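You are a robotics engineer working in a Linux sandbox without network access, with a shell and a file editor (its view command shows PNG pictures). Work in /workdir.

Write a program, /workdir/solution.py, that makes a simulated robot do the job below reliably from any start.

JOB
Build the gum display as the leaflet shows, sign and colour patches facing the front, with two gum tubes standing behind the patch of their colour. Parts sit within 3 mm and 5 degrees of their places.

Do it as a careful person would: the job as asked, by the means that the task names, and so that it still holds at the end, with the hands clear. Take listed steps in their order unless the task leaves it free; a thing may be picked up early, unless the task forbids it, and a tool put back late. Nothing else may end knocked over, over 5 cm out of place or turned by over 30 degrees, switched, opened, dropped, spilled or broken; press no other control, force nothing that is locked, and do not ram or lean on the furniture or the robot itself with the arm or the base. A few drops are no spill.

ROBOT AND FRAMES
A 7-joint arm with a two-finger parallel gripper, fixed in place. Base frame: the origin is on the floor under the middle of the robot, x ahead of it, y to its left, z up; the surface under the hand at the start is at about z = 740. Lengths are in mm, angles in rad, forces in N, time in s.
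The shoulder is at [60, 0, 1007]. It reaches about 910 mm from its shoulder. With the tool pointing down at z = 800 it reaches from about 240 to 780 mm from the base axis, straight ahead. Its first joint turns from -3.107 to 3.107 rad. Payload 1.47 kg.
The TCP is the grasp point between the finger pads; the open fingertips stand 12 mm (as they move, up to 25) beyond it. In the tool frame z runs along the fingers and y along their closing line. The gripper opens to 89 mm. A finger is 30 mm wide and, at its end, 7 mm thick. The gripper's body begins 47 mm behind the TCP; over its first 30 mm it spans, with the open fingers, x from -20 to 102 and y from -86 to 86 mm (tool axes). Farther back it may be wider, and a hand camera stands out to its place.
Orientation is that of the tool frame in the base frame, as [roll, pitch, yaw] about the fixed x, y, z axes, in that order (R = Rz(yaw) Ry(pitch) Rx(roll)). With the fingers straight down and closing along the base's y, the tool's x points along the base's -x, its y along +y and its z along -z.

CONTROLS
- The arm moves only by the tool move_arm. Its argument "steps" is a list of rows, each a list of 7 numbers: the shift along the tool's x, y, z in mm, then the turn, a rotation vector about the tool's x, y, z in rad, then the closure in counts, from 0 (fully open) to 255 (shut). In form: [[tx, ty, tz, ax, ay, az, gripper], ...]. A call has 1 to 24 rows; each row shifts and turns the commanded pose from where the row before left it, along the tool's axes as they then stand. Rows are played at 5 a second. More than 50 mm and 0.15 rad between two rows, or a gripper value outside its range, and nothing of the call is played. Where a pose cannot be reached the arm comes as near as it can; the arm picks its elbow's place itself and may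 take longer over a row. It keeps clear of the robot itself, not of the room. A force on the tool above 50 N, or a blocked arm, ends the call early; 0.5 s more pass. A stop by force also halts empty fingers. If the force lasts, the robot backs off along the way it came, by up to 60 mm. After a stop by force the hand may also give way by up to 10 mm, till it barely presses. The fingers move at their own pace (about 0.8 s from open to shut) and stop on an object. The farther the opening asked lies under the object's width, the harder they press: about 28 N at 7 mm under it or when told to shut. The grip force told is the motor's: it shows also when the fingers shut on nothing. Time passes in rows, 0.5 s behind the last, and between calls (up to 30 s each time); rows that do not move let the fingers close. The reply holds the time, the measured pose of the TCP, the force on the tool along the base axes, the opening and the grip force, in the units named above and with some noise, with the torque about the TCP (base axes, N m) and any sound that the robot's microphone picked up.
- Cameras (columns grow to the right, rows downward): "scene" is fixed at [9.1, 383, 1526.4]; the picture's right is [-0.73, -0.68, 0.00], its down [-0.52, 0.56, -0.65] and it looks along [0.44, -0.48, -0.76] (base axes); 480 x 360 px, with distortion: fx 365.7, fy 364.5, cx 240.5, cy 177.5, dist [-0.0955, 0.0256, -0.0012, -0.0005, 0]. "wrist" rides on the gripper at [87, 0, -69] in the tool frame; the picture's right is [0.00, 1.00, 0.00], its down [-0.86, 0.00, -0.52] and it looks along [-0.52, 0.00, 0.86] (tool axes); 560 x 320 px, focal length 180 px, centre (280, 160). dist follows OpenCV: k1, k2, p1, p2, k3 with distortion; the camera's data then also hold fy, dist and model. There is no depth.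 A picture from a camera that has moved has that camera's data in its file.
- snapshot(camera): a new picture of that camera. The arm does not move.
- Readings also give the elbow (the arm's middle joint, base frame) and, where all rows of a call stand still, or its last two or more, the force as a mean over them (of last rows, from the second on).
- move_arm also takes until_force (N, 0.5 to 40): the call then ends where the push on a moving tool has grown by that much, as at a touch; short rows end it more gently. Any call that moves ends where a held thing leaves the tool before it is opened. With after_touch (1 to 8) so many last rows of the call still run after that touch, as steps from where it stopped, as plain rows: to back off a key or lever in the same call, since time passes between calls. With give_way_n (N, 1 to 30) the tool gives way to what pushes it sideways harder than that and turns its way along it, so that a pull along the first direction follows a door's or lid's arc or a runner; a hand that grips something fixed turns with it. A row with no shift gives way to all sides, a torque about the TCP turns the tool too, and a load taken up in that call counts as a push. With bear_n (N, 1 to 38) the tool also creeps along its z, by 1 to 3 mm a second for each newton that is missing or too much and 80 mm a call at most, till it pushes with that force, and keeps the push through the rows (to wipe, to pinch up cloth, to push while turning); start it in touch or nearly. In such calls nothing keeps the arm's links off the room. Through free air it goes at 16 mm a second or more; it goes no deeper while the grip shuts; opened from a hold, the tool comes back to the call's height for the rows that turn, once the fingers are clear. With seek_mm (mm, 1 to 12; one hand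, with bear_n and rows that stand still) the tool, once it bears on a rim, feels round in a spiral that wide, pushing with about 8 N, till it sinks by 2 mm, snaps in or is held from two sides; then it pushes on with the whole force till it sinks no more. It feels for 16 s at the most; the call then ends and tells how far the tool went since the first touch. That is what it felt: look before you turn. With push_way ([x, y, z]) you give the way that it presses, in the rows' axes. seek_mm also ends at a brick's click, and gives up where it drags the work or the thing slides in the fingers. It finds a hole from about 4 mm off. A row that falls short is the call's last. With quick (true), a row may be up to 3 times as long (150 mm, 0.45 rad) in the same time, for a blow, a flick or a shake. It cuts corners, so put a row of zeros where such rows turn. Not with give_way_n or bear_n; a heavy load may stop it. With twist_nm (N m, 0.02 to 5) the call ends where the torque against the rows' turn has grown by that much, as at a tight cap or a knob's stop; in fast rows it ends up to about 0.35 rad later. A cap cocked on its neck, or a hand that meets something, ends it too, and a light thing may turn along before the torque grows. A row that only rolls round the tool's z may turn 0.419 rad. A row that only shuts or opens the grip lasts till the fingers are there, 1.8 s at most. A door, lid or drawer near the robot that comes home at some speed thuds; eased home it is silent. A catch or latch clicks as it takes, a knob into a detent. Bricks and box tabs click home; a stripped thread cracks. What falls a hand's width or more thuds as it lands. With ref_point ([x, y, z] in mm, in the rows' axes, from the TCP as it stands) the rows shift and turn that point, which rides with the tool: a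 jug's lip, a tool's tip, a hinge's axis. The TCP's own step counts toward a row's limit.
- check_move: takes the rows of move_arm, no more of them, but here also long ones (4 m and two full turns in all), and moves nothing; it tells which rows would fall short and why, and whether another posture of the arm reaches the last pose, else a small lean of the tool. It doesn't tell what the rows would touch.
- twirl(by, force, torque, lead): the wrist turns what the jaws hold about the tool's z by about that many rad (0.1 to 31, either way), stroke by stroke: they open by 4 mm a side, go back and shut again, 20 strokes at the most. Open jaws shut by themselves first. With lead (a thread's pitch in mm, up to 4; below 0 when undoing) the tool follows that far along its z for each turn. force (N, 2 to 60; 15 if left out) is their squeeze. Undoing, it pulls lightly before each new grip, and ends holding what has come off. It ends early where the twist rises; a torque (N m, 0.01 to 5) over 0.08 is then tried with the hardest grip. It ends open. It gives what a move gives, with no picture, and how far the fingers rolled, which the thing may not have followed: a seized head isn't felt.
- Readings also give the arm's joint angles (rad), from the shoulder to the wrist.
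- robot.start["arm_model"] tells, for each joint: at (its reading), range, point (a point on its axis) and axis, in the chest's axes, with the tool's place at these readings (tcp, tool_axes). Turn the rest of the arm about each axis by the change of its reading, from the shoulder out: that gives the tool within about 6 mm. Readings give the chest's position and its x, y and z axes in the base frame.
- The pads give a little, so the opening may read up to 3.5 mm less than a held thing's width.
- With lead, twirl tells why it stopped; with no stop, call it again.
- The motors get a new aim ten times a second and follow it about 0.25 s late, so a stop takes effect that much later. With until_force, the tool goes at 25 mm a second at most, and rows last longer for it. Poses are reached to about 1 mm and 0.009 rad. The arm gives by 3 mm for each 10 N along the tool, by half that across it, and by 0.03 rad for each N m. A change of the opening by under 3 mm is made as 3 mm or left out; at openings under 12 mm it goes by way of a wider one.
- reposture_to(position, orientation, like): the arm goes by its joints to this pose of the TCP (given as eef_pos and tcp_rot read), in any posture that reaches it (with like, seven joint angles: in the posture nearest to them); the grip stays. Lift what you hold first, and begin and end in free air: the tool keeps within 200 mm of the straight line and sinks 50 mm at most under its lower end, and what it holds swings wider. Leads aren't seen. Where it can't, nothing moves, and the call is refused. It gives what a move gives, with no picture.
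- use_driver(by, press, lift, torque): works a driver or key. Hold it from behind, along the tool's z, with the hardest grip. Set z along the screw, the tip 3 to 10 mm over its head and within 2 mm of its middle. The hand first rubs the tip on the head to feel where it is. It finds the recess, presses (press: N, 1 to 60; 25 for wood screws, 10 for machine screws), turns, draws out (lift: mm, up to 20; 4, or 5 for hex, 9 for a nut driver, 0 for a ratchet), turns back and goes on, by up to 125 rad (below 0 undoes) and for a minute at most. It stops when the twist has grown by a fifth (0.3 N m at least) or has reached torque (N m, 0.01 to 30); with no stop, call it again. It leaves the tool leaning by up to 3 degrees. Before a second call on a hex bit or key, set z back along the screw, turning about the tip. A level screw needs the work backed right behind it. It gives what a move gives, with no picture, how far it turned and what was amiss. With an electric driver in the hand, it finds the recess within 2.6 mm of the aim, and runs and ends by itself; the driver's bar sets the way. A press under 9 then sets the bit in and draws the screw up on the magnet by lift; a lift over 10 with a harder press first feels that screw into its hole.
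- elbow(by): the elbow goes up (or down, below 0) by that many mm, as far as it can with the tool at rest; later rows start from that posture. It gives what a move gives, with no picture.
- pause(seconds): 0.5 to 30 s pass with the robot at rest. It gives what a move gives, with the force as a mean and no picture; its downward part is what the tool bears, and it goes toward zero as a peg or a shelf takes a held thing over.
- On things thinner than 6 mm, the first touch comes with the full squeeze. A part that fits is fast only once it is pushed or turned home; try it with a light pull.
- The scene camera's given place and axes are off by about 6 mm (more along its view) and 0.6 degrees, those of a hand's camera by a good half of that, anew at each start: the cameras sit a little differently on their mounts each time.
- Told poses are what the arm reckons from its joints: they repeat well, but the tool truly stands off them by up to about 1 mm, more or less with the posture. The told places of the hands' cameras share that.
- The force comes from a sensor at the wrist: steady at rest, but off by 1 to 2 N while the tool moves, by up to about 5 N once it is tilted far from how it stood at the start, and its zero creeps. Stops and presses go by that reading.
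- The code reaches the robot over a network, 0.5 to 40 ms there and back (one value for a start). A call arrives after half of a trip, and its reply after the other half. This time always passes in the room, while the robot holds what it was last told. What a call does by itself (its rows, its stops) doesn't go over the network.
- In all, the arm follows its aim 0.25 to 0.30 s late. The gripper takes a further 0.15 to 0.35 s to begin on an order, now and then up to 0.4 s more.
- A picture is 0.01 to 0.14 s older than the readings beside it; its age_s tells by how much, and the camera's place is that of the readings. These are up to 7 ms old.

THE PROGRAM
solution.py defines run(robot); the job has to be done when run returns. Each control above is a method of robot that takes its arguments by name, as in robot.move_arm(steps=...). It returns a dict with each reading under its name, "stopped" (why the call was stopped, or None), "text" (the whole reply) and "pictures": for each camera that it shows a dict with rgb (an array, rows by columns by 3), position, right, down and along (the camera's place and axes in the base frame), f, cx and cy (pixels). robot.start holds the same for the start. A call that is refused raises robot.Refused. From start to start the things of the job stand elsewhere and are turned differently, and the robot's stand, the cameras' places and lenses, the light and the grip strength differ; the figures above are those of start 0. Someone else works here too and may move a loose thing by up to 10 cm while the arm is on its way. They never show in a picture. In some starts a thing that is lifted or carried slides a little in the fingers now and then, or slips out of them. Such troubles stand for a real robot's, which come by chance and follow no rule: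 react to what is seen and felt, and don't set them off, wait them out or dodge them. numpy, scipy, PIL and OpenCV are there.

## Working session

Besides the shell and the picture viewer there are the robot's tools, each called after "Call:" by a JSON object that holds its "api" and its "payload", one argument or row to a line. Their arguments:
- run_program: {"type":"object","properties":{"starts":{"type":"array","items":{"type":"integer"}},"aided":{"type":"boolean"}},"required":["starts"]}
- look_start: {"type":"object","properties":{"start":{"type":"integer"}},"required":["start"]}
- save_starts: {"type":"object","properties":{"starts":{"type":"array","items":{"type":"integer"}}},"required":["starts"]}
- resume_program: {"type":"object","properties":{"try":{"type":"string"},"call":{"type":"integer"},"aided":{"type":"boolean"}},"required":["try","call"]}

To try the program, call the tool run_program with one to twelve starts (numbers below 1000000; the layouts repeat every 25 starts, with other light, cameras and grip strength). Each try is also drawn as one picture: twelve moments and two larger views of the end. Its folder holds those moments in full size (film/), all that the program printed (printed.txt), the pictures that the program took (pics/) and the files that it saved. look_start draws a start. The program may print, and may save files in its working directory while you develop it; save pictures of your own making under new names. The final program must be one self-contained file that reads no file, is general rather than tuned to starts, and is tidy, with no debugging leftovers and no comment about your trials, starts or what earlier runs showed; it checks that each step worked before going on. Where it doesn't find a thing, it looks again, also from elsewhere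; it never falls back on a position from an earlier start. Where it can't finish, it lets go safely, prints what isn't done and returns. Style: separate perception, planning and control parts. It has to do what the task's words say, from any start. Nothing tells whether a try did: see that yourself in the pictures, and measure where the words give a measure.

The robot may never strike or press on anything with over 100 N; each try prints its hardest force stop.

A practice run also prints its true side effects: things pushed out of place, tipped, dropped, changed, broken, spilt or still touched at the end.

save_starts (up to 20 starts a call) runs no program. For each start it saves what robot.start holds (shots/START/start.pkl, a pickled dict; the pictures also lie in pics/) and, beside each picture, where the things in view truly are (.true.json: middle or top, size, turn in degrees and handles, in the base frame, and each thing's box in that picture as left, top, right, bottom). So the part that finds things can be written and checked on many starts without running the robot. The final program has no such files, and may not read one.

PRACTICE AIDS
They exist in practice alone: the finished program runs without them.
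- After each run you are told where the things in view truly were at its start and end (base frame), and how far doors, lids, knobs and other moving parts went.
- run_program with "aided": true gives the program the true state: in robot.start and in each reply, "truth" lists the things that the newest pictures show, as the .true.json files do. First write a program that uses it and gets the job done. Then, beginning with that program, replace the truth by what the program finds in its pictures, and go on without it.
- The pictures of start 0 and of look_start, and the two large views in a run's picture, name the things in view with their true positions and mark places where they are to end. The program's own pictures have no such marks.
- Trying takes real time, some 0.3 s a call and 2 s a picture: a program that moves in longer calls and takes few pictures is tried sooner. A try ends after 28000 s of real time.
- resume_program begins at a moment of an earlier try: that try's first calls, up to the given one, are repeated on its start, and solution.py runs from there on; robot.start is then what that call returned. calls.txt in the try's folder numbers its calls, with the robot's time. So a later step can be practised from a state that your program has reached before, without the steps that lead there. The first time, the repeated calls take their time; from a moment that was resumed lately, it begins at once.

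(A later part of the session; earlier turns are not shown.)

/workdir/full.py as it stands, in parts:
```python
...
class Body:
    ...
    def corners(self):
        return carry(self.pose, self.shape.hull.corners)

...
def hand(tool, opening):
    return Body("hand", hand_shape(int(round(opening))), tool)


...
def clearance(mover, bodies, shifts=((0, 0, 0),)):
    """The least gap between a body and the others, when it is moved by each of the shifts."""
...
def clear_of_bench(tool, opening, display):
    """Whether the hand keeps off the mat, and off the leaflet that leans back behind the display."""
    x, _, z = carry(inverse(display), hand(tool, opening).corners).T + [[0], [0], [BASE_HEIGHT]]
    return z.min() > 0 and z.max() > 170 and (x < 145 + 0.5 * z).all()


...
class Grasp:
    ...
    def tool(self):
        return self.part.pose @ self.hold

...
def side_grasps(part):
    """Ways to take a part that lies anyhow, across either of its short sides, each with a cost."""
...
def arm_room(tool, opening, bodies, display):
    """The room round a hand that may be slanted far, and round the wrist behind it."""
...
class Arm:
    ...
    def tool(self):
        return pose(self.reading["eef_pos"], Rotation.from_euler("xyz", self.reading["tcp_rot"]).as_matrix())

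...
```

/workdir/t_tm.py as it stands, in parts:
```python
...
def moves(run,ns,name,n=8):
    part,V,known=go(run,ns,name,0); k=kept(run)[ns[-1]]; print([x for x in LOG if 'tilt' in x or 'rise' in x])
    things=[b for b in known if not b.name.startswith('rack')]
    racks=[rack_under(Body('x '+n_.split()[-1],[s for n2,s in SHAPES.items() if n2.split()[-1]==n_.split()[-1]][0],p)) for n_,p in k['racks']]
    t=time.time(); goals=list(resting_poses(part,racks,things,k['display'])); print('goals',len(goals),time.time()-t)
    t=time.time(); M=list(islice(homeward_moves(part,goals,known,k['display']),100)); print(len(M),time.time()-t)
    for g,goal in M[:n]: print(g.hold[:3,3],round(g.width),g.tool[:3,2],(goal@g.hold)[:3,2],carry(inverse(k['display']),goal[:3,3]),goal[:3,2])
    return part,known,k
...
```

```bash
cd /workdir; for s in 0 6; do echo == $s; grep -v '^    [a-z]' runs/027_start$s/log.txt | awk '/=====/{f=1} f' | cut -c1-200 | grep -v "snap\|   see" | head -70; done; cat t_tm.py kv.py t_p.py
```

```text
== 0
===== sign post [ 76. -75. -14.] call 62
grasp 64 [  0.     0.   119.99] width 16.0 from [ 0.  0. -1.] to [-0.  0. -1.] [ 0. -0.  1.] [15. 15.]
   at grasp [ 0.21 -0.55  0.07  1.33 -7.21 -1.32]
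   closed 15.9 27.8 [0.4, 0.3, 0.0]
   held [-0.12  0.2  -0.01  0.35  3.43 -0.18] 0.68 46
   opened 88.8 88.8 [-2.24  1.28  2.06  2.85 -1.14  1.21  0.47]
DROPPED at [356.9 -29.9 879.2] from [541.6  146.19 751.87]
found sign post [-121.45   18.96  -14.42   12.05  -90.21    4.38] [307.73 -37.97 754.25]
unwound [0.014, -0.4, 0.003, 2.108, 0.002, 1.435, -0.003] None
===== side panel [  0. -95. -14.] call 90
grasp 92 [ 5.    0.   73.15] width 5.0 from [-0.  0. -1.] to [-0.  0. -1.] [ 0. -0.  1.] [15. 15.]
   at grasp [-0.42  0.28 -0.44 -0.96 -0.69  5.9 ]
   closed 4.9 26.9 [0.2, 0.0, 0.0]
   held [ 0.22 -0.04 -0.   -2.04 -0.07  2.24] 0.73 68
   opened 88.8 88.8 [-0.07 -0.33 -0.26  2.78  0.21  0.79 -0.57]
DROPPED at [342.4 -52.4 834. ] from [ 482.42 -234.9   752.51]
found side panel [-167.62   28.27   -2.62   99.65   14.06   14.14] [342.65 -62.34 758.46]
unwound [-0.026, -0.4, -0.016, 2.108, -0.007, 1.435, 0.003] None
===== tall wall [48.  0.  0.] call 118
grasp 120 [ 0.    0.   68.62] width 5.0 from [-0.  0. -1.] to [-0.  0. -1.] [ 0. -0.  1.] [15. 15.]
   at grasp [ 0.27  0.05 -0.05 -3.41  0.14 -4.11]
   closed 5.1 26.6 [0.1, 0.1, 0.1]
   held [ 0.4   0.26  0.01 -0.22  0.    0.08] 0.7 105
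   opened 88.8 88.3 [-0.3  -0.15  0.1   2.62  0.3   0.47  0.81]
DROPPED at [460.4 -70.5 859.5] from [318.04 157.92 751.83]
found tall wall [-27.81 -20.87   6.15 -12.78  77.76  10.  ] [502.77 -55.75 783.21]
unwound [-0.073, -0.401, -0.01, 2.112, -0.003, 1.431, -0.01] None
grasp 147 [-6.99 -6.99 37.  ] width 74.0 from [-0.03  0.68 -0.73] to [-0.71 -0.   -0.71] [ 0. -1. -0.] 
   stopped: 150 stopped in row 14: touch [500.5 -62.  799.8] [-0.4, -0.1, 1.7] 83.7
   at grasp [ 6.83 -0.15 -6.66  0.24 -0.27  1.71]
   opened 84.0 83.7 [ 0.26  0.61 -0.79  2.    1.03  1.44 -3.  ]
SETBACK the fingers did not close on it
found tall wall [-27.69 -21.08   7.12 -12.94  78.36  10.02] [502.95 -55.9  783.79]
unwound [-0.051, -0.398, -0.002, 2.107, 0.002, 1.436, -0.003] None
grasp 171 [-7.35 -7.35 37.  ] width 74.0 from [-0.04  0.68 -0.73] to [-0.71 -0.   -0.71] [ 0. -1. -0.] 
   stopped: 174 stopped in row 15: touch [502.8 -63.6 799.5] [0.1, -0.2, 1.0] 83.7
   at grasp [ 4.45  1.43 -6.73  1.3  -5.31 -0.42]
   opened 84.0 83.7 [ 0.25  0.61 -0.78  1.99  1.02  1.44 -2.99]
SETBACK the fingers did not close on it
move error [-0.83 -0.93 -0.52 -0.59 -6.    3.96]
found tall wall [ -27.78  -20.97    6.97 -107.78  -17.86 -131.33] [502.85 -55.79 783.69]
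unwound [-0.056, -0.401, 0.003, 2.11, 0.0, 1.431, -0.01] None
grasp 196 [ 7.18  7.18 37.  ] width 74.0 from [-0.04  0.68 -0.73] to [-0.71 -0.   -0.71] [ 0. -1. -0.] 
   stopped: 199 stopped in row 15: touch [500.1 -63.1 799.4] [-0.3, -0.5, 1.8] 83.7
   at grasp [ 5.56 -0.94 -6.75 -2.95  4.15  5.15]
   opened 84.0 83.7 [ 0.25  0.61 -0.78  2.    1.02  1.44 -2.99]
SETBACK the fingers did not close on it
found tall wall [ -27.73  -20.99    6.67 -107.78  -17.93 -131.32] [502.9  -55.79 783.39]
unwound [-0.063, -0.405, 0.007, 2.115, 0.003, 1.429, -0.01] None
grasp 220 [ 7.11  7.11 37.  ] width 74.0 from [-0.04  0.68 -0.74] to [-0.71 -0.   -0.71] [ 0. -1. -0.] 
   stopped: 223 stopped in row 15: touch [501.8 -61.7 799.4] [-0.1, -0.4, 1.0] 83.7
   at grasp [ 5.91  0.19 -6.5   7.37 -1.88  1.74]
   opened 84.0 83.7 [ 0.26  0.61 -0.79  2.    1.02  1.44 -2.99]
SETBACK the fingers did not close on it
found tall wall [ -27.6   -20.74    7.25 -107.91  -17.81 -131.21] [503.05 -55.57 783.91]
unwound [-0.052, -0.4, 0.0, 2.108, 0.0, 1.433, -0.01] None
grasp 244 [ 7.33  7.33 37.  ] width 74.0 from [-0.04  0.68 -0.73] to [-0.71 -0.   -0.71] [ 0. -1. -0.] 
   stopped: 247 stopped in row 14: touch [502.1 -62.7 799.5] [0.2, -0.7, 1.2] 83.7
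   at grasp [ 5.69  0.63 -5.61 -0.69  3.23  4.9 ]
   opened 84.0 83.7 [ 0.25  0.61 -0.78  2.    1.02  1.44 -2.98]
SETBACK the fingers did not close on it
found tall wall [ -27.65  -20.93    7.36 -107.91  -17.86 -131.23] [503.   -55.75 784.02]
unwound [-0.056, -0.398, 0.003, 2.108, 0.003, 1.433, -0.007] None
grasp 268 [ 7.26  7.26 37.  ] width 74.0 from [-0.04  0.68 -0.74] to [-0.71 -0.   -0.71] [ 0. -1. -0.] 
   stopped: 271 stopped in row 14: touch [502.1 -63.  799.3] [0.1, -0.2, 0.7] 83.7
   at grasp [ 4.68  0.96 -6.18  1.97 -4.   -1.73]
   opened 84.0 83.7 [ 0.26  0.61 -0.79  1.99  1.02  1.44 -2.99]
SETBACK the fingers did not close on it
found tall wall [ -27.99  -20.97    6.92 -107.77  -17.93 -131.28] [502.63 -55.75 783.63]
unwound [-0.052, -0.401, 0.0, 2.112, 0.002, 1.431, -0.007] None
== 6
===== sign post [ 76. -75. -14.] call 62
grasp 64 [  0.     0.   119.99] width 16.0 from [ 0.  0. -1.] to [ 0. -0. -1.] [-0.  0.  1.] [15. 15.]
   at grasp [-0.37 -0.3   0.47 -1.56  0.91 -3.7 ]
   closed 16.0 27.8 [-0.2, 0.2, 0.4]
   held [ 0.04  0.34 -0.   -0.67  4.67 -0.31] 0.58 41
move error [ 0.5   1.21  0.36  2.65  0.8  -0.7 ]
   opened 88.8 89.0 [-0.09 -0.25  0.78  2.57  0.47  0.55 -0.66]
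DROPPED at [380.  265.5 879.1] from [385.27 518.55 752.37]
found sign post [-248.24  -20.54  -15.96 -117.67  -12.76 -115.87] [358.8  222.65 754.1 ]
unwound [0.71, -0.344, 0.077, 2.061, 0.028, 1.428, 0.079] None
===== side panel [  0. -95. -14.] call 91
grasp 93 [ 5.    0.   73.15] width 5.0 from [-0.  0. -1.] to [ 0. -0. -1.] [-0.  0.  1.] [15. 15.]
move error [-1.74  1.21  0.83  1.73 -2.08  0.05]
   at grasp [ 0.02  0.2  -0.47 -0.75  1.96  0.66]
   closed 5.1 26.8 [-0.7, 0.9, 0.0]
   held [0.67 0.42 0.01 0.71 0.12 0.2 ] 0.58 72
move error [ 1.45 -0.01  0.28 -1.28  3.35  3.63]
   opened 88.8 89.0 [ 0.52  0.06  0.02  2.39  0.33  0.8  -0.58]
DROPPED at [385.8 239.9 834.7] from [613.35 209.05 752.87]
found side panel [-166.37   28.44   -1.3   100.01   13.77   12.23] [392.02 232.61 760.04]
unwound [0.677, -0.353, 0.063, 2.07, 0.021, 1.424, 0.082] None
===== tall wall [48.  0.  0.] call 121
grasp 123 [ 0.    0.   68.62] width 5.0 from [-0.  0. -1.] to [ 0. -0. -1.] [-0.  0.  1.] [15. 15.]
   at grasp [-0.31  0.14 -0.79  1.56 -1.62 -5.04]
   closed 4.8 26.9 [-0.3, 0.4, 0.1]
   held [ 0.1   0.36  0.03  0.7  -0.01 -7.03] 0.75 103
   opened 88.8 88.3 [0.35 0.19 0.26 2.21 0.14 0.52 0.97]
DROPPED at [479.9 310.6 861.3] from [219.86 371.25 752.49]
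found tall wall [-26.26 -18.99   6.01 -12.06  76.79   9.29] [501.28 351.99 784.29]
unwound [0.653, -0.354, 0.077, 2.072, 0.026, 1.424, 0.073] None
grasp 150 [-6.58 -6.58 37.  ] width 74.0 from [-0.49  0.48 -0.73] to [-0.5  -0.5  -0.71] [ 0.71 -0.71 -0.  ] 
   stopped: 153 stopped in row 15: touch [504.7 347.  801. ] [-0.5, 0.4, 0.7] 83.5
   at grasp [ 6.88  1.15 -7.23  4.92 -2.61 -3.72]
   opened 84.0 83.5 [ 0.63  0.77 -0.29  1.54  0.89  1.38 -2.73]
SETBACK the fingers did not close on it
found tall wall [-26.24 -18.91   7.05 -12.32  78.22   9.07] [501.36 352.21 784.41]
unwound [0.695, -0.351, 0.072, 2.068, 0.021, 1.426, 0.08] None
grasp 174 [-6.91 -6.91 37.  ] width 74.0 from [-0.5   0.46 -0.74] to [-0.5  -0.5  -0.71] [ 0.71 -0.71 -0.  ] 
   stopped: 177 stopped in row 15: touch [505.1 348.3 799.8] [-0.6, -0.8, 1.3] 83.8
   at grasp [ 5.91  1.79 -5.56  4.8   1.93 -0.22]
   opened 84.0 83.5 [ 0.63  0.79 -0.3   1.51  0.89  1.4  -2.7 ]
move error [-0.94 -1.33 -0.65 -4.21 -2.08  2.1 ]
SETBACK the fingers did not close on it
move error [ 0.17 -1.65 -0.28 -0.64 -5.   -1.73]
found tall wall [-26.31 -18.8    7.39 -12.23  78.68   9.11] [501.31 352.26 784.47]
unwound [0.702, -0.347, 0.061, 2.065, 0.023, 1.426, 0.077] None
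grasp 200 [-7.47 -7.47 37.  ] width 74.0 from [-0.5   0.46 -0.74] to [-0.5  -0.5  -0.71] [ 0.71 -0.71 -0.  ] 
   stopped: 203 stopped in row 15: touch [506.5 346.7 799.9] [-0.5, -0.6, 1.2] 83.8
   at grasp [ 4.5   1.23 -6.17  1.28 -3.39 -1.7 ]
   opened 84.0 83.5 [ 0.61  0.78 -0.27  1.51  0.86  1.38 -2.69]
SETBACK the fingers did not close on it
found tall wall [-26.29 -18.81   7.37 -12.26  78.33   9.18] [501.26 352.26 784.67]
unwound [0.696, -0.351, 0.068, 2.068, 0.023, 1.424, 0.08] None
grasp 224 [-7.2 -7.2 37. ] width 74.0 from [-0.5   0.46 -0.73] to [-0.5  -0.5  -0.71] [ 0.71 -0.71 -0.  ] 
move error [-0.79 -1.1   0.13  0.35 -1.23  5.15]
   stopped: 228 stopped in row 14: touch [505.2 346.3 799.9] [-0.5, 0.1, 0.8] 83.5
   at grasp [ 5.17  0.2  -5.86  1.86  4.22  3.04]
   opened 84.0 83.5 [ 0.61  0.78 -0.27  1.51  0.87  1.39 -2.69]
SETBACK the fingers did not close on it
found tall wall [-26.04 -18.63   7.1  -12.14  78.23   9.11] [501.37 352.51 784.47]
move error [-0.81 -0.77 -0.68  0.19  2.13 -3.37]
unwound [0.684, -0.351, 0.077, 2.068, 0.026, 1.424, 0.073] None
grasp 250 [-7.19 -7.19 37.  ] width 74.0 from [-0.5   0.46 -0.73] to [-0.5  -0.5  -0.71] [ 0.71 -0.71 -0.  ] 
   stopped: 253 stopped in row 14: touch [505.6 345.6 800.1] [-0.1, 0.1, 0.8] 83.5
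   at grasp [ 4.99 -0.04 -6.77  1.18  0.09  3.03]
   opened 84.0 83.5 [ 0.61  0.78 -0.27  1.52  0.87  1.38 -2.7 ]
SETBACK the fingers did not close on it
move error [-0.11 -1.27 -0.4   2.6  -4.99 -3.97]
found tall wall [-26.45 -18.72   7.29 -12.32  78.74   9.02] [501.15 352.22 784.33]
unwound [0.73, -0.349, 0.04, 2.065, 0.012, 1.426, 0.091] None
from t_fa import *
def moves(run,ns,name,n=8):
    part,V,known=go(run,ns,name,0); k=kept(run)[ns[-1]]; print([x for x in LOG if 'tilt' in x or 'rise' in x])
    things=[b for b in known if not b.name.startswith('rack')]
    racks=[rack_under(Body('x '+n_.split()[-1],[s for n2,s in SHAPES.items() if n2.split()[-1]==n_.split()[-1]][0],p)) for n_,p in k['racks']]
    t=time.time(); goals=list(resting_poses(part,racks,things,k['display'])); print('goals',len(goals),time.time()-t)
    t=time.time(); M=list(islice(homeward_moves(part,goals,known,k['display']),100)); print(len(M),time.time()-t)
    for g,goal in M[:n]: print(g.hold[:3,3],round(g.width),g.tool[:3,2],(goal@g.hold)[:3,2],carry(inverse(k['display']),goal[:3,3]),goal[:3,2])
    return part,known,k
if __name__=='__main__':
    moves('runs/026_start0',[177,180,183,186],'sign post')
from dv import *
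def kept(run):
    return pickle.load(open(run+'/kept.pkl','rb'))
def state(run,n,K=None):
    K=K or kept(run); k=K[n]
    files=sorted(glob.glob(run+'/pics/*_wrist.png'),key=lambda f:int(f.split('/')[-1].split('_')[0]))[1:]
    pic=loadpic(files[sorted(K).index(n)][:-4])
    v=View(pic,k['tool']@k['mount'],hand(k['tool'],k['opening']),k['grey'])
    sh=lambda n: BASE if n=='base' else SHAPES[n]
    built=[Body(a,sh(a),k['display']@p,s) for a,p,s in [('base',np.eye(4),-5)]*(not k['built'] or k['built'][0][0]!='base')+k['built']] if k['display'] is not None else []
    loose=[Body(a,sh(a),p,s) for a,p,s in k['loose']]
    return v,built,loose,k
import sys
from kv import *
run=sys.argv[1]; K=kept(run)
ims=[]
for n in sys.argv[2:]:
    v,b,l,k=state(run,int(n),K)
    im=cv2.resize(np.uint8(255*(v.rgb[:,:,::-1]/255)**.8),None,fx=1.4,fy=1.4,interpolation=cv2.INTER_CUBIC)[::-1,::-1].copy()
    cv2.putText(im,n,(10,440),0,.8,(0,255,255),2); ims.append(im)
grid(ims,2)
```

```bash
cd /workdir; cat src/c_find.py
```

```text
# ======================================================================================
# Perception: finding things
# ======================================================================================

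class Chart:
    """Views laid flat onto level slices of a square region, to spot the tops of upright things."""

    def __init__(self, views, centre, radius, cell=2.0):
        self.views, self.cell, self.ballots = views, cell, {}
        ticks = np.arange(-radius, radius + cell, cell)
        self.ground = np.stack(np.meshgrid(ticks, ticks, indexing="ij"), axis=-1) + centre[:2]

    def slice(self, colour, height):
        """Per cell: the likeness to the colour, and the direction of edges beside that colour.

        The direction is a complex number with twice the angle of the edge's normal."""
        points = np.dstack([self.ground, np.full(self.ground.shape[:2], height)])
        seen, like, edges = 0, 0, 0
        for view in self.views:
            places, inside = view.project(points)
            steepness = unit(view.eye - points)[..., 2]
            weight = inside * pixels(view.open_pixels, places) * ramp(steepness, 0.4, 0.7)
            tones = pixels(view.tones, places)
            slope = cv2.Sobel(tones, -1, 0, 1, scale=1 / 8) + 1j * cv2.Sobel(tones, -1, 1, 0, scale=1 / 8)
            near = pixels(view.likeness(colour), places)
            edge = (slope ** 2).sum(axis=2) / ((np.abs(slope) ** 2).sum(axis=2) + 7 ** 2)
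            seen, like = seen + weight, like + weight * near
            edges = edges + weight * edge * cv2.dilate(near, np.ones((5, 5), np.uint8))
        seen = np.maximum(seen, min(1.5, 0.7 * len(self.views)))
        return like / seen, np.complex64(gaussian_filter(edges / seen, 0.6))

    def votes(self, shape, floor):
        """The places of the shape's top, its yaws, and how well each pair fits the edges."""
        points, normals, probe = shape.crown
        levels, layer = np.unique(np.round((points[:, 2] - probe[2]) / 6) * 6 + probe[2], return_inverse=True)
        likes, edges = zip(*(self.slice(shape.colour, floor + level) for level in levels))
        cells = np.argwhere(likes[np.abs(levels - probe[2]).argmin()] > 0.25)
        border = int(np.linalg.norm(points - probe, axis=1).max() / self.cell) + 2
        edges = np.pad(np.array(edges), ((0, 0), (border, border), (border, border)))
        yaws = np.arange(0, shape.period, min(2 / border, 0.1)) if shape.period else np.zeros(1)
        origins = np.ravel_multi_index((0, *(cells + border).T), edges.shape)[:, None]
        scores = []
        for yaw in yaws:
            steps = np.rint((points - probe) @ turn(Z * yaw).T / self.cell).astype(int)
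            strides = (layer * edges.shape[1] + steps[:, 0]) * edges.shape[2] + steps[:, 1]
            directions = np.complex64(np.exp(-2j * (normals + yaw)) / len(points))
            scores.append((edges.ravel()[origins + strides] @ directions).real)
        return extruded(self.ground[tuple(cells.T)], 2, floor + probe[2]), yaws, np.array(scores)

    def candidates(self, shape, floor, count, taken=()):
        """The likeliest poses of a shape that stands at the floor's height, away from known bodies."""
        if (shape, floor) not in self.ballots:
            self.ballots[shape, floor] = self.votes(shape, floor)
        places, yaws, scores = self.ballots[shape, floor]
        scores, poses = scores.copy(), []
        for body in taken:
            scores[:, body.shape.box.distance(carry(inverse(body.pose), places)) < 8] = 0
        while len(poses) < count and scores.max(initial=0) > 0.06:
            row, column = np.unravel_index(scores.argmax(), scores.shape)
            poses.append(upright(places[column], yaws[row]) @ pose(-shape.crown[2]))
            alike = np.abs(wrapped(yaws - yaws[row])) < 1.6
            scores[np.ix_(alike, np.linalg.norm(places - places[column], axis=1) < 14)] = 0
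        return poses

    def find(self, name, mat, known):
        """The best fit of an upright part of that name that isn't known yet, or None."""
        shape, (lift, sunk) = SHAPES[name], footing(name)
        best, body = 0.42, None
        for guess in self.candidates(shape, mat + lift, 3, known):
            views = sorted(self.views, key=lambda view: np.linalg.norm(view.eye - guess[:3, 3]))[:6]
            trial = Body(name, shape, guess, sunk)
            result = locate(views, trial, known, 4)
            note("   ", name, result.pose[:3, 3], np.degrees(heading(result.pose)), result.support, result.count)  #DEV
            trial = trial.at(result.pose)
            if result.support > best and result.count > 25 and not any(overlap(trial, other) for other in known):
                best, body = result.support, trial
        return body


def overlap(body, other):
    """Whether two bodies claim the same room."""
    inner = carry(body.pose, 0.2 * body.shape.middle + 0.8 * body.shape.skin[::5])
    return (other.shape.hull.distance(carry(inverse(other.pose), inner)) < 3).mean() > 0.1


def locate(views, body, scenery, slack, rise=0.2):
    """Fits an upright body whose place is known to within the slack, and its height to within the rise."""
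    span = np.abs(body.shape.bounds[1][:2]).max()
    steps = np.linspace(-slack, slack, 2 * int(slack / 1.2) + 1)
    ranges = {0: steps, 1: steps}
    if body.shape.period:
        ranges[5] = np.linspace(-1, 1, 11) * min(slack / span, 0.15)
    scale = max(view.focal[0] / np.linalg.norm(view.eye - body.position) for view in views)
    start = search(views, [body], scenery, body.pose, ranges, np.ceil(2 * slack * scale) + 2)
    spread = (slack, slack, rise, 0.002, 0.002, slack / span if body.shape.period else 1e-4)
    return fit(views, [body], scenery, body.pose, spread, start)


class Haze:
    """The room round a point, with how well the views agree on colours that no known thing explains."""

    CELL, RADIUS, HEIGHT = 3.0, 210.0, 180.0

    def __init__(self, views, colours, known, floor_point):
        self.corner = floor_point - (self.RADIUS, self.RADIUS, 3 * self.CELL)
        counts = np.int32(np.array([2 * self.RADIUS, 2 * self.RADIUS, self.HEIGHT]) / self.CELL)
        points = np.moveaxis(np.indices(counts), 0, -1) * self.CELL + self.corner
        parts, sums = [body for body in known if body.shape is not BASE], 0
        for view in views:
            like = ramp(np.max([view.likeness(colour) for colour in colours], axis=0), 0, 0.4 if "black" in colours else 1)
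            alike, cover = view.covered([body for body in parts if body.shape.colour in colours], 2), view.covered(parts, 1)
            if BASE.colour in colours:
                alike = np.maximum(alike, view.covered([body for body in known if body.shape is BASE], 2) - cover)
            say = view.open_pixels * (1 - alike) * np.maximum(1 - cover, like)
            places, inside = view.project(points)
            sums = sums + inside[..., None] * pixels(np.dstack([say * like, say]), places)
        self.density = np.pad(((sums[..., 0] / np.maximum(sums[..., 1], 2)) ** 3)[1:-1, 1:-1, 3:-1],
                              ((1, 1), (1, 1), (3, 1)))
        ground = np.full(counts[:2], floor_point[2])
        for body in known:
            top = body.corners[:, 2].max()
            local = carry(inverse(body.pose), extruded(points[:, :, 0, :2].reshape(-1, 2), 2, body.centre[2]))
            under = body.shape.box.distance(local).reshape(ground.shape) < 25
            ground[under] = np.maximum(ground[under], top)
        self.headroom = points[..., 2] - ground[..., None]

    def scores(self, probes, places, rotations):
        """For each pose, how much denser the haze is at the probes' first half than at their second."""
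        cells = (probes @ rotations.as_matrix().transpose(0, 2, 1) + places[:, None] - self.corner) / self.CELL
        values = map_coordinates(self.density, np.moveaxis(cells, -1, 0), order=1)
        afloat = map_coordinates(self.headroom, (places - self.corner).T / self.CELL, order=0, mode="nearest") > 42
        return values @ np.repeat([2, -2], len(probes) // 2) / len(probes) - afloat

    def candidates(self, shape, count, chains=300):
        """The likeliest poses of the shape, by many random climbs from where the haze is dense."""
        random, cells = np.random.default_rng(0), np.argwhere((self.density > 0.35) & (self.headroom < 42))
        if not len(cells):
            return []
        table = shape.samples
        rows = random.choice(len(table["point"]), 90)
        points, outward = table["point"][rows] - shape.middle, unit(table["face"] + table["other_face"])[rows]
        probes = np.vstack([points - 3 * outward, points + 8 * outward])
        flips = Rotation.from_rotvec(np.pi * np.vstack([np.zeros((12, 3)), np.eye(3), np.eye(3)[shape.size.argmax()] / 2]))
        places = random.choice(cells, 40 * chains) * self.CELL + self.corner
        rotations = Rotation.from_quat(random.normal(size=(len(places), 4)))
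        scores = self.scores(probes, places, rotations)
        best = np.argsort(-scores)[:chains]
        places, rotations, scores = places[best], rotations[best], scores[best]
        for stride in np.geomspace(9, 0.7, 260):
            steps = random.normal(0, stride, (chains, 6)) * (random.random((chains, 6)) < 0.5)
            moves = places + rotations.apply(steps[:, :3])
            turns = rotations * flips[random.integers(len(flips), size=chains)] * Rotation.from_rotvec(steps[:, 3:] / 30)
            trials = self.scores(probes, moves, turns)
            better = trials > scores
            places[better], scores[better] = moves[better], trials[better]
            rotations = Rotation.from_quat(np.where(better[:, None], turns.as_quat(), rotations.as_quat()))
        poses = []
        for index in np.argsort(-scores):
            guess = pose(places[index], rotations[index].as_matrix()) @ pose(-shape.middle)
            if len(poses) < count and scores[index] > 0.1 and not any(same_pose(shape, guess, other) for other in poses):
                poses.append(guess)
                note("    guess", places[index], guess[:3, 2], scores[index])  #DEV
        return poses


def same_pose(shape, frame, other):
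    """Whether the shape looks much the same at both poses."""
    alike = np.diag(frame[:3, :3].T @ other[:3, :3])
    near = np.linalg.norm(carry(frame, shape.middle) - carry(other, shape.middle)) < 12
    return near and alike[2] > 0.95 and (not shape.period or (abs(alike[0]) if shape.period < 4 else alike[0]) > 0.95)


def settle(views, body, known):
    """The fit of a body that may lie in any way near its given pose."""
    spread = (5, 5, 5, 0.12, 0.12, 0.12 if body.shape.period else 1e-4)
    return fit(views, [body], known, body.pose @ pose(body.shape.middle), spread, reaches=(5, 3, 2, 1.5, 1.2))


def find_fallen(views, former, known, floor_point):
    """The part in whatever pose it has come to rest, or None; in doubt, the pose most like its former one."""
    shape, best, part, count = former.shape, 0.0, None, 0
    colours = [shape.colour] + ["teal"] * (former.kind == "sign")
    chart, alike = Chart(views, floor_point, Haze.RADIUS), [body for body in known if body.shape is shape]
    guesses = [former.pose] + Haze(views, colours, known, floor_point).candidates(shape, 10)
    for level in LEVELS[1:]:
        guesses += chart.candidates(shape, floor_point[2] + level - 2, 1, alike)
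    for guess in guesses:
        if guess[2, 2] < -0.5 and former.kind in ("tube", "block", "sign"):  # their outlines have no up and down
            guess = guess @ shape.turned(np.pi * X)
        result = settle(views, Body(former.name, shape, guess), known)
        trial = Body(former.name, shape, result.pose @ pose(-shape.middle))
        merit = result.support * result.count * (1 + 0.04 * trial.pose[:3, 2] @ former.pose[:3, 2])
        note("    fallen", trial.centre, trial.pose[:3, 2], result.support, result.count, result.expected)  #DEV
        if result.support > 0.5 and result.count > 40 and merit > best and not any(overlap(trial, other) for other in alike):
            best, part, count = merit, trial, result.count
    if part and not shape.period and part.pose[2, 2] < 0.8:
        part.pose = lying_tube(views, part, known)
    if part and (tilt := np.linalg.norm(levelling(part.pose))) < 0.3:
        flat, result = levelled(views, part, known, floor_point[2] + LEVELS)
        note("    tilt", np.degrees(tilt), count, result.count)  #DEV
        if tilt < 0.03 or result.count > 0.93 * count:
            return flat
    return part


def levelled(views, part, known, levels):
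    """The part as resting on a face, on one of the levels if it is near one, and the fit of that."""
    frame = pose(part.centre)
    part = moved([part], frame, pose(part.centre, turn(levelling(part.pose))))[0]
    rise = min(levels - part.corners[:, 2].min(), key=abs)
    note("    rise", rise)  #DEV
    part = part.at(shifted(part.pose, Z * rise * (abs(rise) < 2.5)))
    result = fit(views, [part], known, frame, (2, 2, 0.1, 1e-5, 1e-5, 0.02))
    return moved([part], frame, result.pose)[0], result


def lying_tube(views, tube, known):
    """The tube's pose with its y axis level, and its foot at the end that is printed dark."""
    axis = tube.pose[:3, 2]
    level = unit(np.cross(Z, axis))
    frame = pose(tube.position, np.c_[np.cross(level, axis), level, axis])
    arc = TUBE_RADIUS * np.array([(-np.cos(angle), np.sin(angle)) for angle in np.linspace(-0.9, 0.9, 13)])
    foot, cap = (carry(frame, prism(arc, 2, low, low + 3)) for low in (3, TUBE_HEIGHT - 6))
    contrast = 0.0
    for view in views:
        ends = [pixels(view.tones, view.project(end)[0]).mean(axis=1) for end in (foot, cap)]
        hidden = np.any([view.hides(body, end, 1.0) for body in known + [view.hand] for end in (foot, cap)], axis=0)
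        contrast += (ends[1] - ends[0]) @ ~hidden
    note("    tube ends", contrast)  #DEV
    return frame if contrast > 0 else frame @ tube.shape.turned(np.pi * X)


def calibrate(sightings, mount, display):
    """The hand camera's pose on the tool and the display's pose that best explain the sightings.

    A sighting is a pose of the tool with the fit of the base in a picture taken from there."""
    arm_doubt = np.diag(np.repeat([0.3, 0.001], 3) ** 2)
    whiteners = [np.linalg.inv(np.linalg.cholesky(2 * seen.doubt + arm_doubt)) for _, seen in sightings]

    def misses(unknowns):
        new_mount, new_display = nudged(mount, unknowns[:6]), nudged(display, unknowns[6:])
        rows = [unknowns[:6] / np.repeat([3.5, 0.007], 3), new_display[2, :2] / 0.001]
        for (tool, seen), whitener in zip(sightings, whiteners):
            rows.append(whitener @ offset(seen.pose, tool @ mount @ inverse(tool @ new_mount) @ new_display))
        return np.concatenate(rows)

    best = least_squares(misses, np.zeros(12), loss="soft_l1", f_scale=2, x_scale=np.tile(np.repeat([1, 0.005], 3), 2))
    note("calibration", best.x[:6] * [1, 1, 1, 1e3, 1e3, 1e3], "rms", np.sqrt(np.mean(misses(best.x) ** 2)))  #DEV
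    return nudged(mount, best.x[:6]), nudged(display, best.x[6:])


def mat_colour(views, display):
    """The colour of the mat round the base, by which the other colours are judged."""
    ring = carry(display, [(x, y, -BASE_HEIGHT) for x in (BASE_FRONT - 20, BASE_BACK + 20) for y in range(-100, 101, 5)])
    return np.median(np.vstack([pixels(view.rgb, places)[inside]
                                for view in views for places, inside in [view.project(ring)]]), axis=0)


def face_colours(view, body, scenery, points, colours):
    """How much the given points of a body look like each of the colours, or None if they don't show."""
    points = carry(body.pose, points)
    places, shown = view.project(points)
    for other in scenery + [body, view.hand]:
        shown &= ~view.hides(other, points, -0.2 if other is body else 1.0)
    if shown.mean() < 0.3:
        return None
    return np.array([pixels(view.likeness(colour), places[shown]).mean() for colour in colours])


def read_patches(view, wall, scenery):
    """The colours of the low wall's patches from left to right, if its front shows them all."""
    scores = []
    for lane in LANES:
        patch = [(-THICKNESS / 2, lane + y, PATCH_HEIGHT + z) for y in np.linspace(-13, 13, 9) for z in (-5, -2, 2, 5)]
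        scores.append(face_colours(view, wall, scenery, patch, FLAVOURS))
    if any(score is None for score in scores):
        return None
    note("patches", np.array(scores))  #DEV
    rows, columns = linear_sum_assignment(np.array(scores), maximize=True)
    if np.sort(np.array(scores)[rows, columns])[1] < 0.15:
        return None
    return [FLAVOURS[column] for column in columns]


def read_print(view, sign, scenery):
    """Whether the sign's print is "upright" or "inverted" by where its zigzag border is; None on its back."""
    middle, top = (face_colours(view, sign, scenery, [(-1.5, y, z) for y in range(-95, 96, 3) for z in band], ["teal"])
                   for band in ((22, 30, 42, 50), (62, 64, 66)))
    note("sign green", middle, top)  #DEV
    if middle is None or top is None or middle[0] < 0.2:
        return None
    return "upright" if top[0] > 0.6 * middle[0] else "inverted"


def slide_between(before, after, held):
    """How far a held body has slid down in the fingers from one view to the other, by the look of its top."""
    shape, axes = held.shape, np.eye(3)[:2]
    along, across = axes[np.argsort(np.abs(axes @ held.pose[1, :3]))]
    ticks = np.arange(-1, 1, 0.005) * (shape.size @ along / 2 + 6)
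    sides = np.linspace(-1, 1, 11) * min(shape.size @ across / 2 + 1.5, 6)
    grid = ticks[:, None, None] * along + sides[:, None] * across
    grid[..., 2] = shape.top(grid.reshape(-1, 3)).reshape(grid.shape[:2])
    slides = np.arange(0, 30, 0.25)
    places, shown = before.project(carry(before.hand.pose @ held.pose, grid) - slides[:, None, None, None] * Z)
    shown = (shown & shown[0]).all(axis=2)

    def features(view, spots):
        tones = pixels(view.tones, spots)[..., 3:8, :].mean(axis=-2)
        step = ticks[1] - ticks[0]
        slope = np.linalg.norm(gaussian_filter1d(tones, 0.6 / step, axis=1, order=1), axis=-1) / step
        slope = slope / (slope + 8)
        return shown * (slope - gaussian_filter1d(slope, 4 / step, axis=1)), pixels(view.likeness(shape.colour), spots)

    (old, old_colour), (new, new_colour) = features(before, places[:1]), features(after, places)
    match = (old * new).sum(axis=1) / np.sqrt((old ** 2).sum(axis=1) * (new ** 2).sum(axis=1) + 1e-6)
    change = (shown * ((new_colour - old_colour) ** 2).mean(axis=2)).sum(axis=1) / (shown.sum(axis=1) + 1)
    merit = match - 5 * change * (shape.colour in HUES) - 0.003 * slides
    note("   slide", slides[merit.argmax()], match[merit.argmax()], merit.max() - merit[0])  #DEV
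    return slides[merit.argmax()]
```

```bash
cd /workdir; export OMP_NUM_THREADS=1 OPENBLAS_NUM_THREADS=1; cat t_fa.py; grep -n "snap\|DROPPED\|found\|=====" runs/027_start0/log.txt | awk '/=====/{f=1} f' | head -40; cat runs/027_start0/calls.txt | sed -n 66,120p | cut -c1-150
```

```text
from kv import *
def go(run,ns,name,show=True,use_former=False,K=None):
    K=K or kept(run); S=[state(run,n,K) for n in ns]; V=[s[0] for s in S]; _,b,l,k=S[-1]
    racks=[rack_under(Body('x',[s for n_,s in SHAPES.items() if n_.split()[-1]==n.split()[-1]][0],p)) for n,p in k.get('racks',[])]
    A=sum(np.eye(3)-np.outer(v.place[:3,2],v.place[:3,2]) for v in V); pt=np.linalg.solve(A,sum((np.eye(3)-np.outer(v.place[:3,2],v.place[:3,2]))@v.eye for v in V))
    pt[2]=k['display'][2,3]-22
    former=Body(name,SHAPES[name],k['stray'][1] if use_former else pose())
    t=time.time(); LOG.clear(); part=find_fallen(V,former,b+l+racks,pt)
    print(run,name,round(time.time()-t,1),'s')
    if show: print('\n'.join(x for x in LOG if 'guess' not in x or show>1))
    print(' ->',part and (part.centre,round(np.degrees(np.arccos(min(part.pose[2,2],1))),1)),[(x['centre'],x['tilt']) for x in k['truth'] if x['name']==name])
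    return part,V,b+l+racks
if __name__=='__main__':
    go('runs/025_start16',[132,135,138,141],'step block')
    go('runs/025_start6',[510,513,516,519],'white gum tube')
    go('runs/024_start16',[314,317,320,323],'lane divider',0)
    go('runs/024_start23',[255,258,261,264],'lane divider',0)
    go('runs/024_start23',[388,391,394,397],'sign post',0)
107:===== sign post [ 76. -75. -14.] call 62
109:   snap 66
114:   snap 70
117:DROPPED at [356.9 -29.9 879.2] from [541.6  146.19 751.87]
118:   snap 78
119:   snap 81
120:   snap 84
121:   snap 87
149:found sign post [-121.45   18.96  -14.42   12.05  -90.21    4.38] [307.73 -37.97 754.25]
151:===== side panel [  0. -95. -14.] call 90
153:   snap 94
161:   snap 98
164:DROPPED at [342.4 -52.4 834. ] from [ 482.42 -234.9   752.51]
165:   snap 106
166:   snap 109
167:   snap 112
168:   snap 115
196:found side panel [-167.62   28.27   -2.62   99.65   14.06   14.14] [342.65 -62.34 758.46]
198:===== tall wall [48.  0.  0.] call 118
200:   snap 122
206:   snap 126
209:DROPPED at [460.4 -70.5 859.5] from [318.04 157.92 751.83]
210:   snap 134
211:   snap 137
212:   snap 140
213:   snap 143
241:found tall wall [-27.81 -20.87   6.15 -12.78  77.76  10.  ] [502.77 -55.75 783.21]
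244:   snap 149
255:   snap 158
256:   snap 161
257:   snap 164
258:   snap 167
286:found tall wall [-27.69 -21.08   7.12 -12.94  78.36  10.02] [502.95 -55.9  783.79]
289:   snap 173
300:   snap 182
302:   snap 186
303:   snap 189
304:   snap 192
332:found tall wall [ -27.78  -20.97    6.97 -107.78  -17.86 -131.33] [502.85 -55.79 783.69]
335:   snap 198
66 81.7 s snapshot
67 85.5 s move_arm
68 86.5 s move_arm
69 88.3 s move_arm
70 88.3 s snapshot
71 90.3 s move_arm
72 95.5 s move_arm
73 97.7 s move_arm
74 99.1 s move_arm
75 101.2 s move_arm
76 101.3 s check_move
77 106.5 s move_arm
78 106.5 s snapshot
79 106.5 s check_move
80 111.3 s move_arm
81 111.3 s snapshot
82 111.4 s check_move
83 113.5 s move_arm
84 113.6 s snapshot
85 113.6 s check_move
86 118.2 s move_arm
87 118.2 s snapshot
88 124.2 s move_arm
89 128.0 s reposture_to
90 133.0 s move_arm
91 133.3 s check_move
92 133.3 s check_move
93 136.9 s move_arm
94 136.9 s snapshot
95 141.2 s move_arm
96 142.2 s move_arm
97 144.0 s move_arm
98 144.0 s snapshot
99 146.0 s move_arm
100 150.6 s move_arm
101 152.8 s move_arm
102 154.2 s move_arm
103 156.3 s move_arm
104 156.4 s check_move
105 161.5 s move_arm
106 161.6 s snapshot
107 161.6 s check_move
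108 166.4 s move_arm
109 166.4 s snapshot
110 166.4 s check_move
111 168.6 s move_arm
112 168.7 s snapshot
113 168.7 s check_move
114 173.3 s move_arm
115 173.3 s snapshot
116 181.1 s move_arm
117 183.7 s reposture_to
118 188.7 s move_arm
119 189.7 s check_move
120 189.7 s check_move
```

```bash
cd /workdir; export OMP_NUM_THREADS=1 OPENBLAS_NUM_THREADS=1; cat > t_tm2.py <<'E'
from t_tm import *
run='runs/027_start0'
part,known,k=moves(run,[78,81,84,87],'sign post')
G=list(side_grasps(part)); print(len(G))
for c,g in sorted(G,key=lambda x:x[0])[:30]:
    print(round(c,2),g.hold[:3,3],round(g.width),g.tool[:3,2],g.tool[:3,1],'bench',clear_of_bench(g.tool,g.opening,k['display']),'room',round(arm_room(g.tool,g.opening,known,k['display']),1),'own',round(clearance(hand(g.tool,g.opening),[part]),1), round(hand(g.tool,g.opening).corners[:,2].min()-k['display'][2,3]+22,1))
part,known,k=moves(run,[106,109,112,115],'side panel')
G=list(side_grasps(part)); print(len(G))
for c,g in sorted(G,key=lambda x:x[0])[:30]:
    print(round(c,2),g.hold[:3,3],round(g.width),g.tool[:3,2],g.tool[:3,1],'bench',clear_of_bench(g.tool,g.opening,k['display']),'room',round(arm_room(g.tool,g.opening,known,k['display']),1),'own',round(clearance(hand(g.tool,g.opening),[part]),1), round(hand(g.tool,g.opening).corners[:,2].min()-k['display'][2,3]+22,1))
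E
python t_tm2.py; python t_p.py runs/027_start0 78 106 134 149
```

```text
runs/027_start0 sign post 2.9 s
 -> (array([307.75, -37.97, 754.23]), np.float64(90.9)) [([540.0, 225.0, 820.0], 0), ([307.0, -39.0, 755.0], 90)]
['    rise -0.43', '    tilt 4.67 203 139']
goals 57 0.31618309020996094
0 0.028498172760009766
70
0.11 [18.23  0.   67.5 ] 16 [ 0.    0.08 -1.  ] [ 0.18 -0.98 -0.08] bench False room 0.0 own 5.0 -2.0
0.11 [18.23  0.   67.5 ] 16 [ 0.    0.08 -1.  ] [-0.18  0.98  0.08] bench False room 0.0 own 5.0 -2.0
0.13 [20.82  0.   61.92] 16 [-0.25  0.03 -0.97] [ 0.18 -0.98 -0.08] bench False room 0.0 own 5.0 -2.0
0.13 [20.82  0.   61.92] 16 [-0.25  0.03 -0.97] [-0.18  0.98  0.08] bench False room 0.0 own 5.0 -2.0
0.13 [21.24  0.   73.19] 16 [ 0.26  0.13 -0.96] [ 0.18 -0.98 -0.08] bench False room 0.0 own 5.0 -2.0
0.13 [21.24  0.   73.19] 16 [ 0.26  0.13 -0.96] [-0.18  0.98  0.08] bench False room 0.0 own 5.0 -2.0
0.18 [21.94  0.   54.83] 16 [-0.49 -0.02 -0.87] [ 0.18 -0.98 -0.08] bench False room 0.0 own 5.0 -2.0
0.18 [21.94  0.   54.83] 16 [-0.49 -0.02 -0.87] [-0.18  0.98  0.08] bench False room 0.0 own 5.0 -2.0
0.19 [22.36  0.   80.41] 16 [ 0.49  0.16 -0.86] [ 0.18 -0.98 -0.08] bench False room 0.0 own 5.0 -2.0
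0.19 [22.36  0.   80.41] 16 [ 0.49  0.16 -0.86] [-0.18  0.98  0.08] bench False room 0.0 own 5.0 -2.0
0.21 [21.07  0.   46.43] 16 [-0.69 -0.07 -0.72] [ 0.18 -0.98 -0.08] bench False room 0.0 own 5.0 -2.4
0.21 [21.07  0.   46.43] 16 [-0.69 -0.07 -0.72] [-0.18  0.98  0.08] bench False room 0.0 own 5.0 -2.0
0.21 [21.51  0.   89.01] 16 [ 0.7   0.19 -0.69] [ 0.18 -0.98 -0.08] bench False room 0.0 own 5.0 -2.0
0.21 [21.51  0.   89.01] 16 [ 0.7   0.19 -0.69] [-0.18  0.98  0.08] bench False room 0.0 own 5.0 -6.2
0.24 [17.86  0.   43.75] 16 [ 0.    0.08 -1.  ] [ 0.18 -0.98 -0.08] bench False room 0.0 own 5.0 -2.0
0.24 [17.86  0.   43.75] 16 [ 0.    0.08 -1.  ] [-0.18  0.98  0.08] bench False room 0.0 own 5.0 -2.0
0.24 [18.6   0.   91.25] 16 [ 0.    0.08 -1.  ] [ 0.18 -0.98 -0.08] bench False room 0.0 own 5.0 -2.0
0.24 [18.6   0.   91.25] 16 [ 0.    0.08 -1.  ] [-0.18  0.98  0.08] bench False room 0.0 own 5.0 -2.0
0.28 [20.45  0.   38.27] 16 [-0.25  0.03 -0.97] [ 0.18 -0.98 -0.08] bench False room 0.0 own 5.0 -2.0
0.28 [20.45  0.   38.27] 16 [-0.25  0.03 -0.97] [-0.18  0.98  0.08] bench False room 0.0 own 5.0 -2.0
0.29 [20.87  0.   49.34] 16 [ 0.26  0.13 -0.96] [ 0.18 -0.98 -0.08] bench False room 0.0 own 5.0 -2.0
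0.29 [20.87  0.   49.34] 16 [ 0.26  0.13 -0.96] [-0.18  0.98  0.08] bench False room 0.0 own 5.0 -2.0
0.29 [21.19  0.   85.57] 16 [-0.25  0.03 -0.97] [ 0.18 -0.98 -0.08] bench False room 0.0 own 5.0 -2.0
0.29 [21.19  0.   85.57] 16 [-0.25  0.03 -0.97] [-0.18  0.98  0.08] bench False room 0.0 own 5.0 -2.0
0.3 [21.62  0.   97.04] 16 [ 0.26  0.13 -0.96] [ 0.18 -0.98 -0.08] bench False room 0.0 own 5.0 -2.0
0.3 [21.62  0.   97.04] 16 [ 0.26  0.13 -0.96] [-0.18  0.98  0.08] bench False room 0.0 own 5.0 -2.0
0.36 [17.49  0.   20.  ] 16 [ 0.    0.08 -1.  ] [ 0.18 -0.98 -0.08] bench False room 0.0 own 5.0 -2.0
0.36 [17.49  0.   20.  ] 16 [ 0.    0.08 -1.  ] [-0.18  0.98  0.08] bench False room 0.0 own 5.0 -2.0
0.36 [ 18.97   0.   115.  ] 16 [ 0.    0.08 -1.  ] [ 0.18 -0.98 -0.08] bench False room 0.0 own 5.0 -2.0
0.36 [ 18.97   0.   115.  ] 16 [ 0.    0.08 -1.  ] [-0.18  0.98  0.08] bench False room 0.0 own 5.0 -2.0
runs/027_start0 side panel 4.2 s
 -> (array([342.65, -62.33, 758.47]), np.float64(100.2)) [([342.0, -62.0, 759.0], 101), ([482.0, -349.0, 802.0], 0)]
['    rise -4.17', '    tilt 10.38 296 177']
goals 32 0.3085308074951172
0 0.03905677795410156
30
0.44 [-13.37  13.37  39.18] 78 [ 0.65  0.34 -0.68] [-0.3   0.94  0.18] bench False room 0.0 own 4.8 -11.5
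0.44 [-13.37  13.37  39.18] 78 [ 0.65  0.34 -0.68] [ 0.3  -0.94 -0.18] bench False room 0.0 own 4.8 -3.0
0.52 [-18.08  10.9   38.74] 77 [-0.27  0.09 -0.96] [-0.3   0.94  0.18] bench False room 0.0 own 4.6 -1.9
0.52 [-18.08  10.9   38.74] 77 [-0.27  0.09 -0.96] [ 0.3  -0.94 -0.18] bench False room 0.0 own 4.6 -1.9
0.53 [-21.     8.48  38.58] 77 [-0.03  0.18 -0.98] [-0.3   0.94  0.18] bench False room 0.0 own 4.4 -1.7
0.53 [-21.     8.48  38.58] 77 [-0.03  0.18 -0.98] [ 0.3  -0.94 -0.18] bench False room 0.0 own 4.4 -1.7
0.54 [-24.14  11.71  38.67] 77 [ 0.22  0.25 -0.94] [-0.3   0.94  0.18] bench False room 0.0 own 4.5 -1.9
0.54 [-24.14  11.71  38.67] 77 [ 0.22  0.25 -0.94] [ 0.3  -0.94 -0.18] bench False room 0.0 own 4.5 -1.9
0.77 [-13.65  12.73  39.09] 78 [-0.5   0.   -0.87] [-0.3   0.94  0.18] bench False room 0.0 own 4.7 -2.2
0.77 [-13.65  12.73  39.09] 78 [-0.5   0.   -0.87] [ 0.3  -0.94 -0.18] bench False room 0.0 own 4.7 -2.2
0.8 [-42.    10.99  35.36] 71 [-0.03  0.18 -0.98] [-0.3   0.94  0.18] bench False room 0.0 own 4.2 -0.9
0.8 [-42.    10.99  35.36] 71 [-0.03  0.18 -0.98] [ 0.3  -0.94 -0.18] bench False room 0.0 own 4.2 -0.9
0.81 [-38.42  13.36  35.51] 71 [-0.27  0.09 -0.96] [-0.3   0.94  0.18] bench False room 0.0 own 3.5 -1.1
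0.81 [-38.42  13.36  35.51] 71 [-0.27  0.09 -0.96] [ 0.3  -0.94 -0.18] bench False room 0.0 own 3.5 -1.1
0.83 [-29.42  14.58  36.98] 74 [ 0.45  0.3  -0.84] [-0.3   0.94  0.18] bench False room 0.0 own 4.8 -1.8
0.83 [-29.42  14.58  36.98] 74 [ 0.45  0.3  -0.84] [ 0.3  -0.94 -0.18] bench False room 0.0 own 4.8 -1.8
0.84 [-45.8   14.18  35.42] 71 [ 0.22  0.25 -0.94] [-0.3   0.94  0.18] bench False room 0.0 own 4.3 -1.1
0.84 [-45.8   14.18  35.42] 71 [ 0.22  0.25 -0.94] [ 0.3  -0.94 -0.18] bench False room 0.0 own 4.3 -1.1
0.9 [-8.07 12.93 39.83] 80 [-0.69 -0.09 -0.72] [-0.3   0.94  0.18] bench False room 0.0 own 3.2 -3.1
0.9 [-8.07 12.93 39.83] 80 [-0.69 -0.09 -0.72] [ 0.3  -0.94 -0.18] bench False room 0.0 own 3.2 -5.4
0.98 [-36.45  15.45  35.76] 72 [ 0.65  0.34 -0.68] [-0.3   0.94  0.18] bench False room 0.0 own 5.1 -9.5
0.98 [-36.45  15.45  35.76] 72 [ 0.65  0.34 -0.68] [ 0.3  -0.94 -0.18] bench False room 0.0 own 5.1 -2.0
1.23 [-33.35  14.99  35.93] 72 [-0.5   0.   -0.87] [-0.3   0.94  0.18] bench False room 0.0 own 3.6 -1.5
1.23 [-33.35  14.99  35.93] 72 [-0.5   0.   -0.87] [ 0.3  -0.94 -0.18] bench False room 0.0 own 3.6 -1.5
1.33 [-51.7   16.8   33.58] 67 [ 0.45  0.3  -0.84] [-0.3   0.94  0.18] bench False room 0.0 own 4.7 -1.1
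1.33 [-51.7   16.8   33.58] 67 [ 0.45  0.3  -0.84] [ 0.3  -0.94 -0.18] bench False room 0.0 own 4.7 -1.1
1.48 [-27.04  14.96  36.6 ] 73 [-0.69 -0.09 -0.72] [-0.3   0.94  0.18] bench False room 0.0 own 3.7 -2.2
1.48 [-27.04  14.96  36.6 ] 73 [-0.69 -0.09 -0.72] [ 0.3  -0.94 -0.18] bench False room 0.0 own 3.7 -3.4
1.82 [-59.31  17.31  32.34] 65 [ 0.65  0.34 -0.68] [-0.3   0.94  0.18] bench False room 0.0 own 4.5 -7.7
1.82 [-59.31  17.31  32.34] 65 [ 0.65  0.34 -0.68] [ 0.3  -0.94 -0.18] bench False room 0.0 own 4.5 -1.1
```

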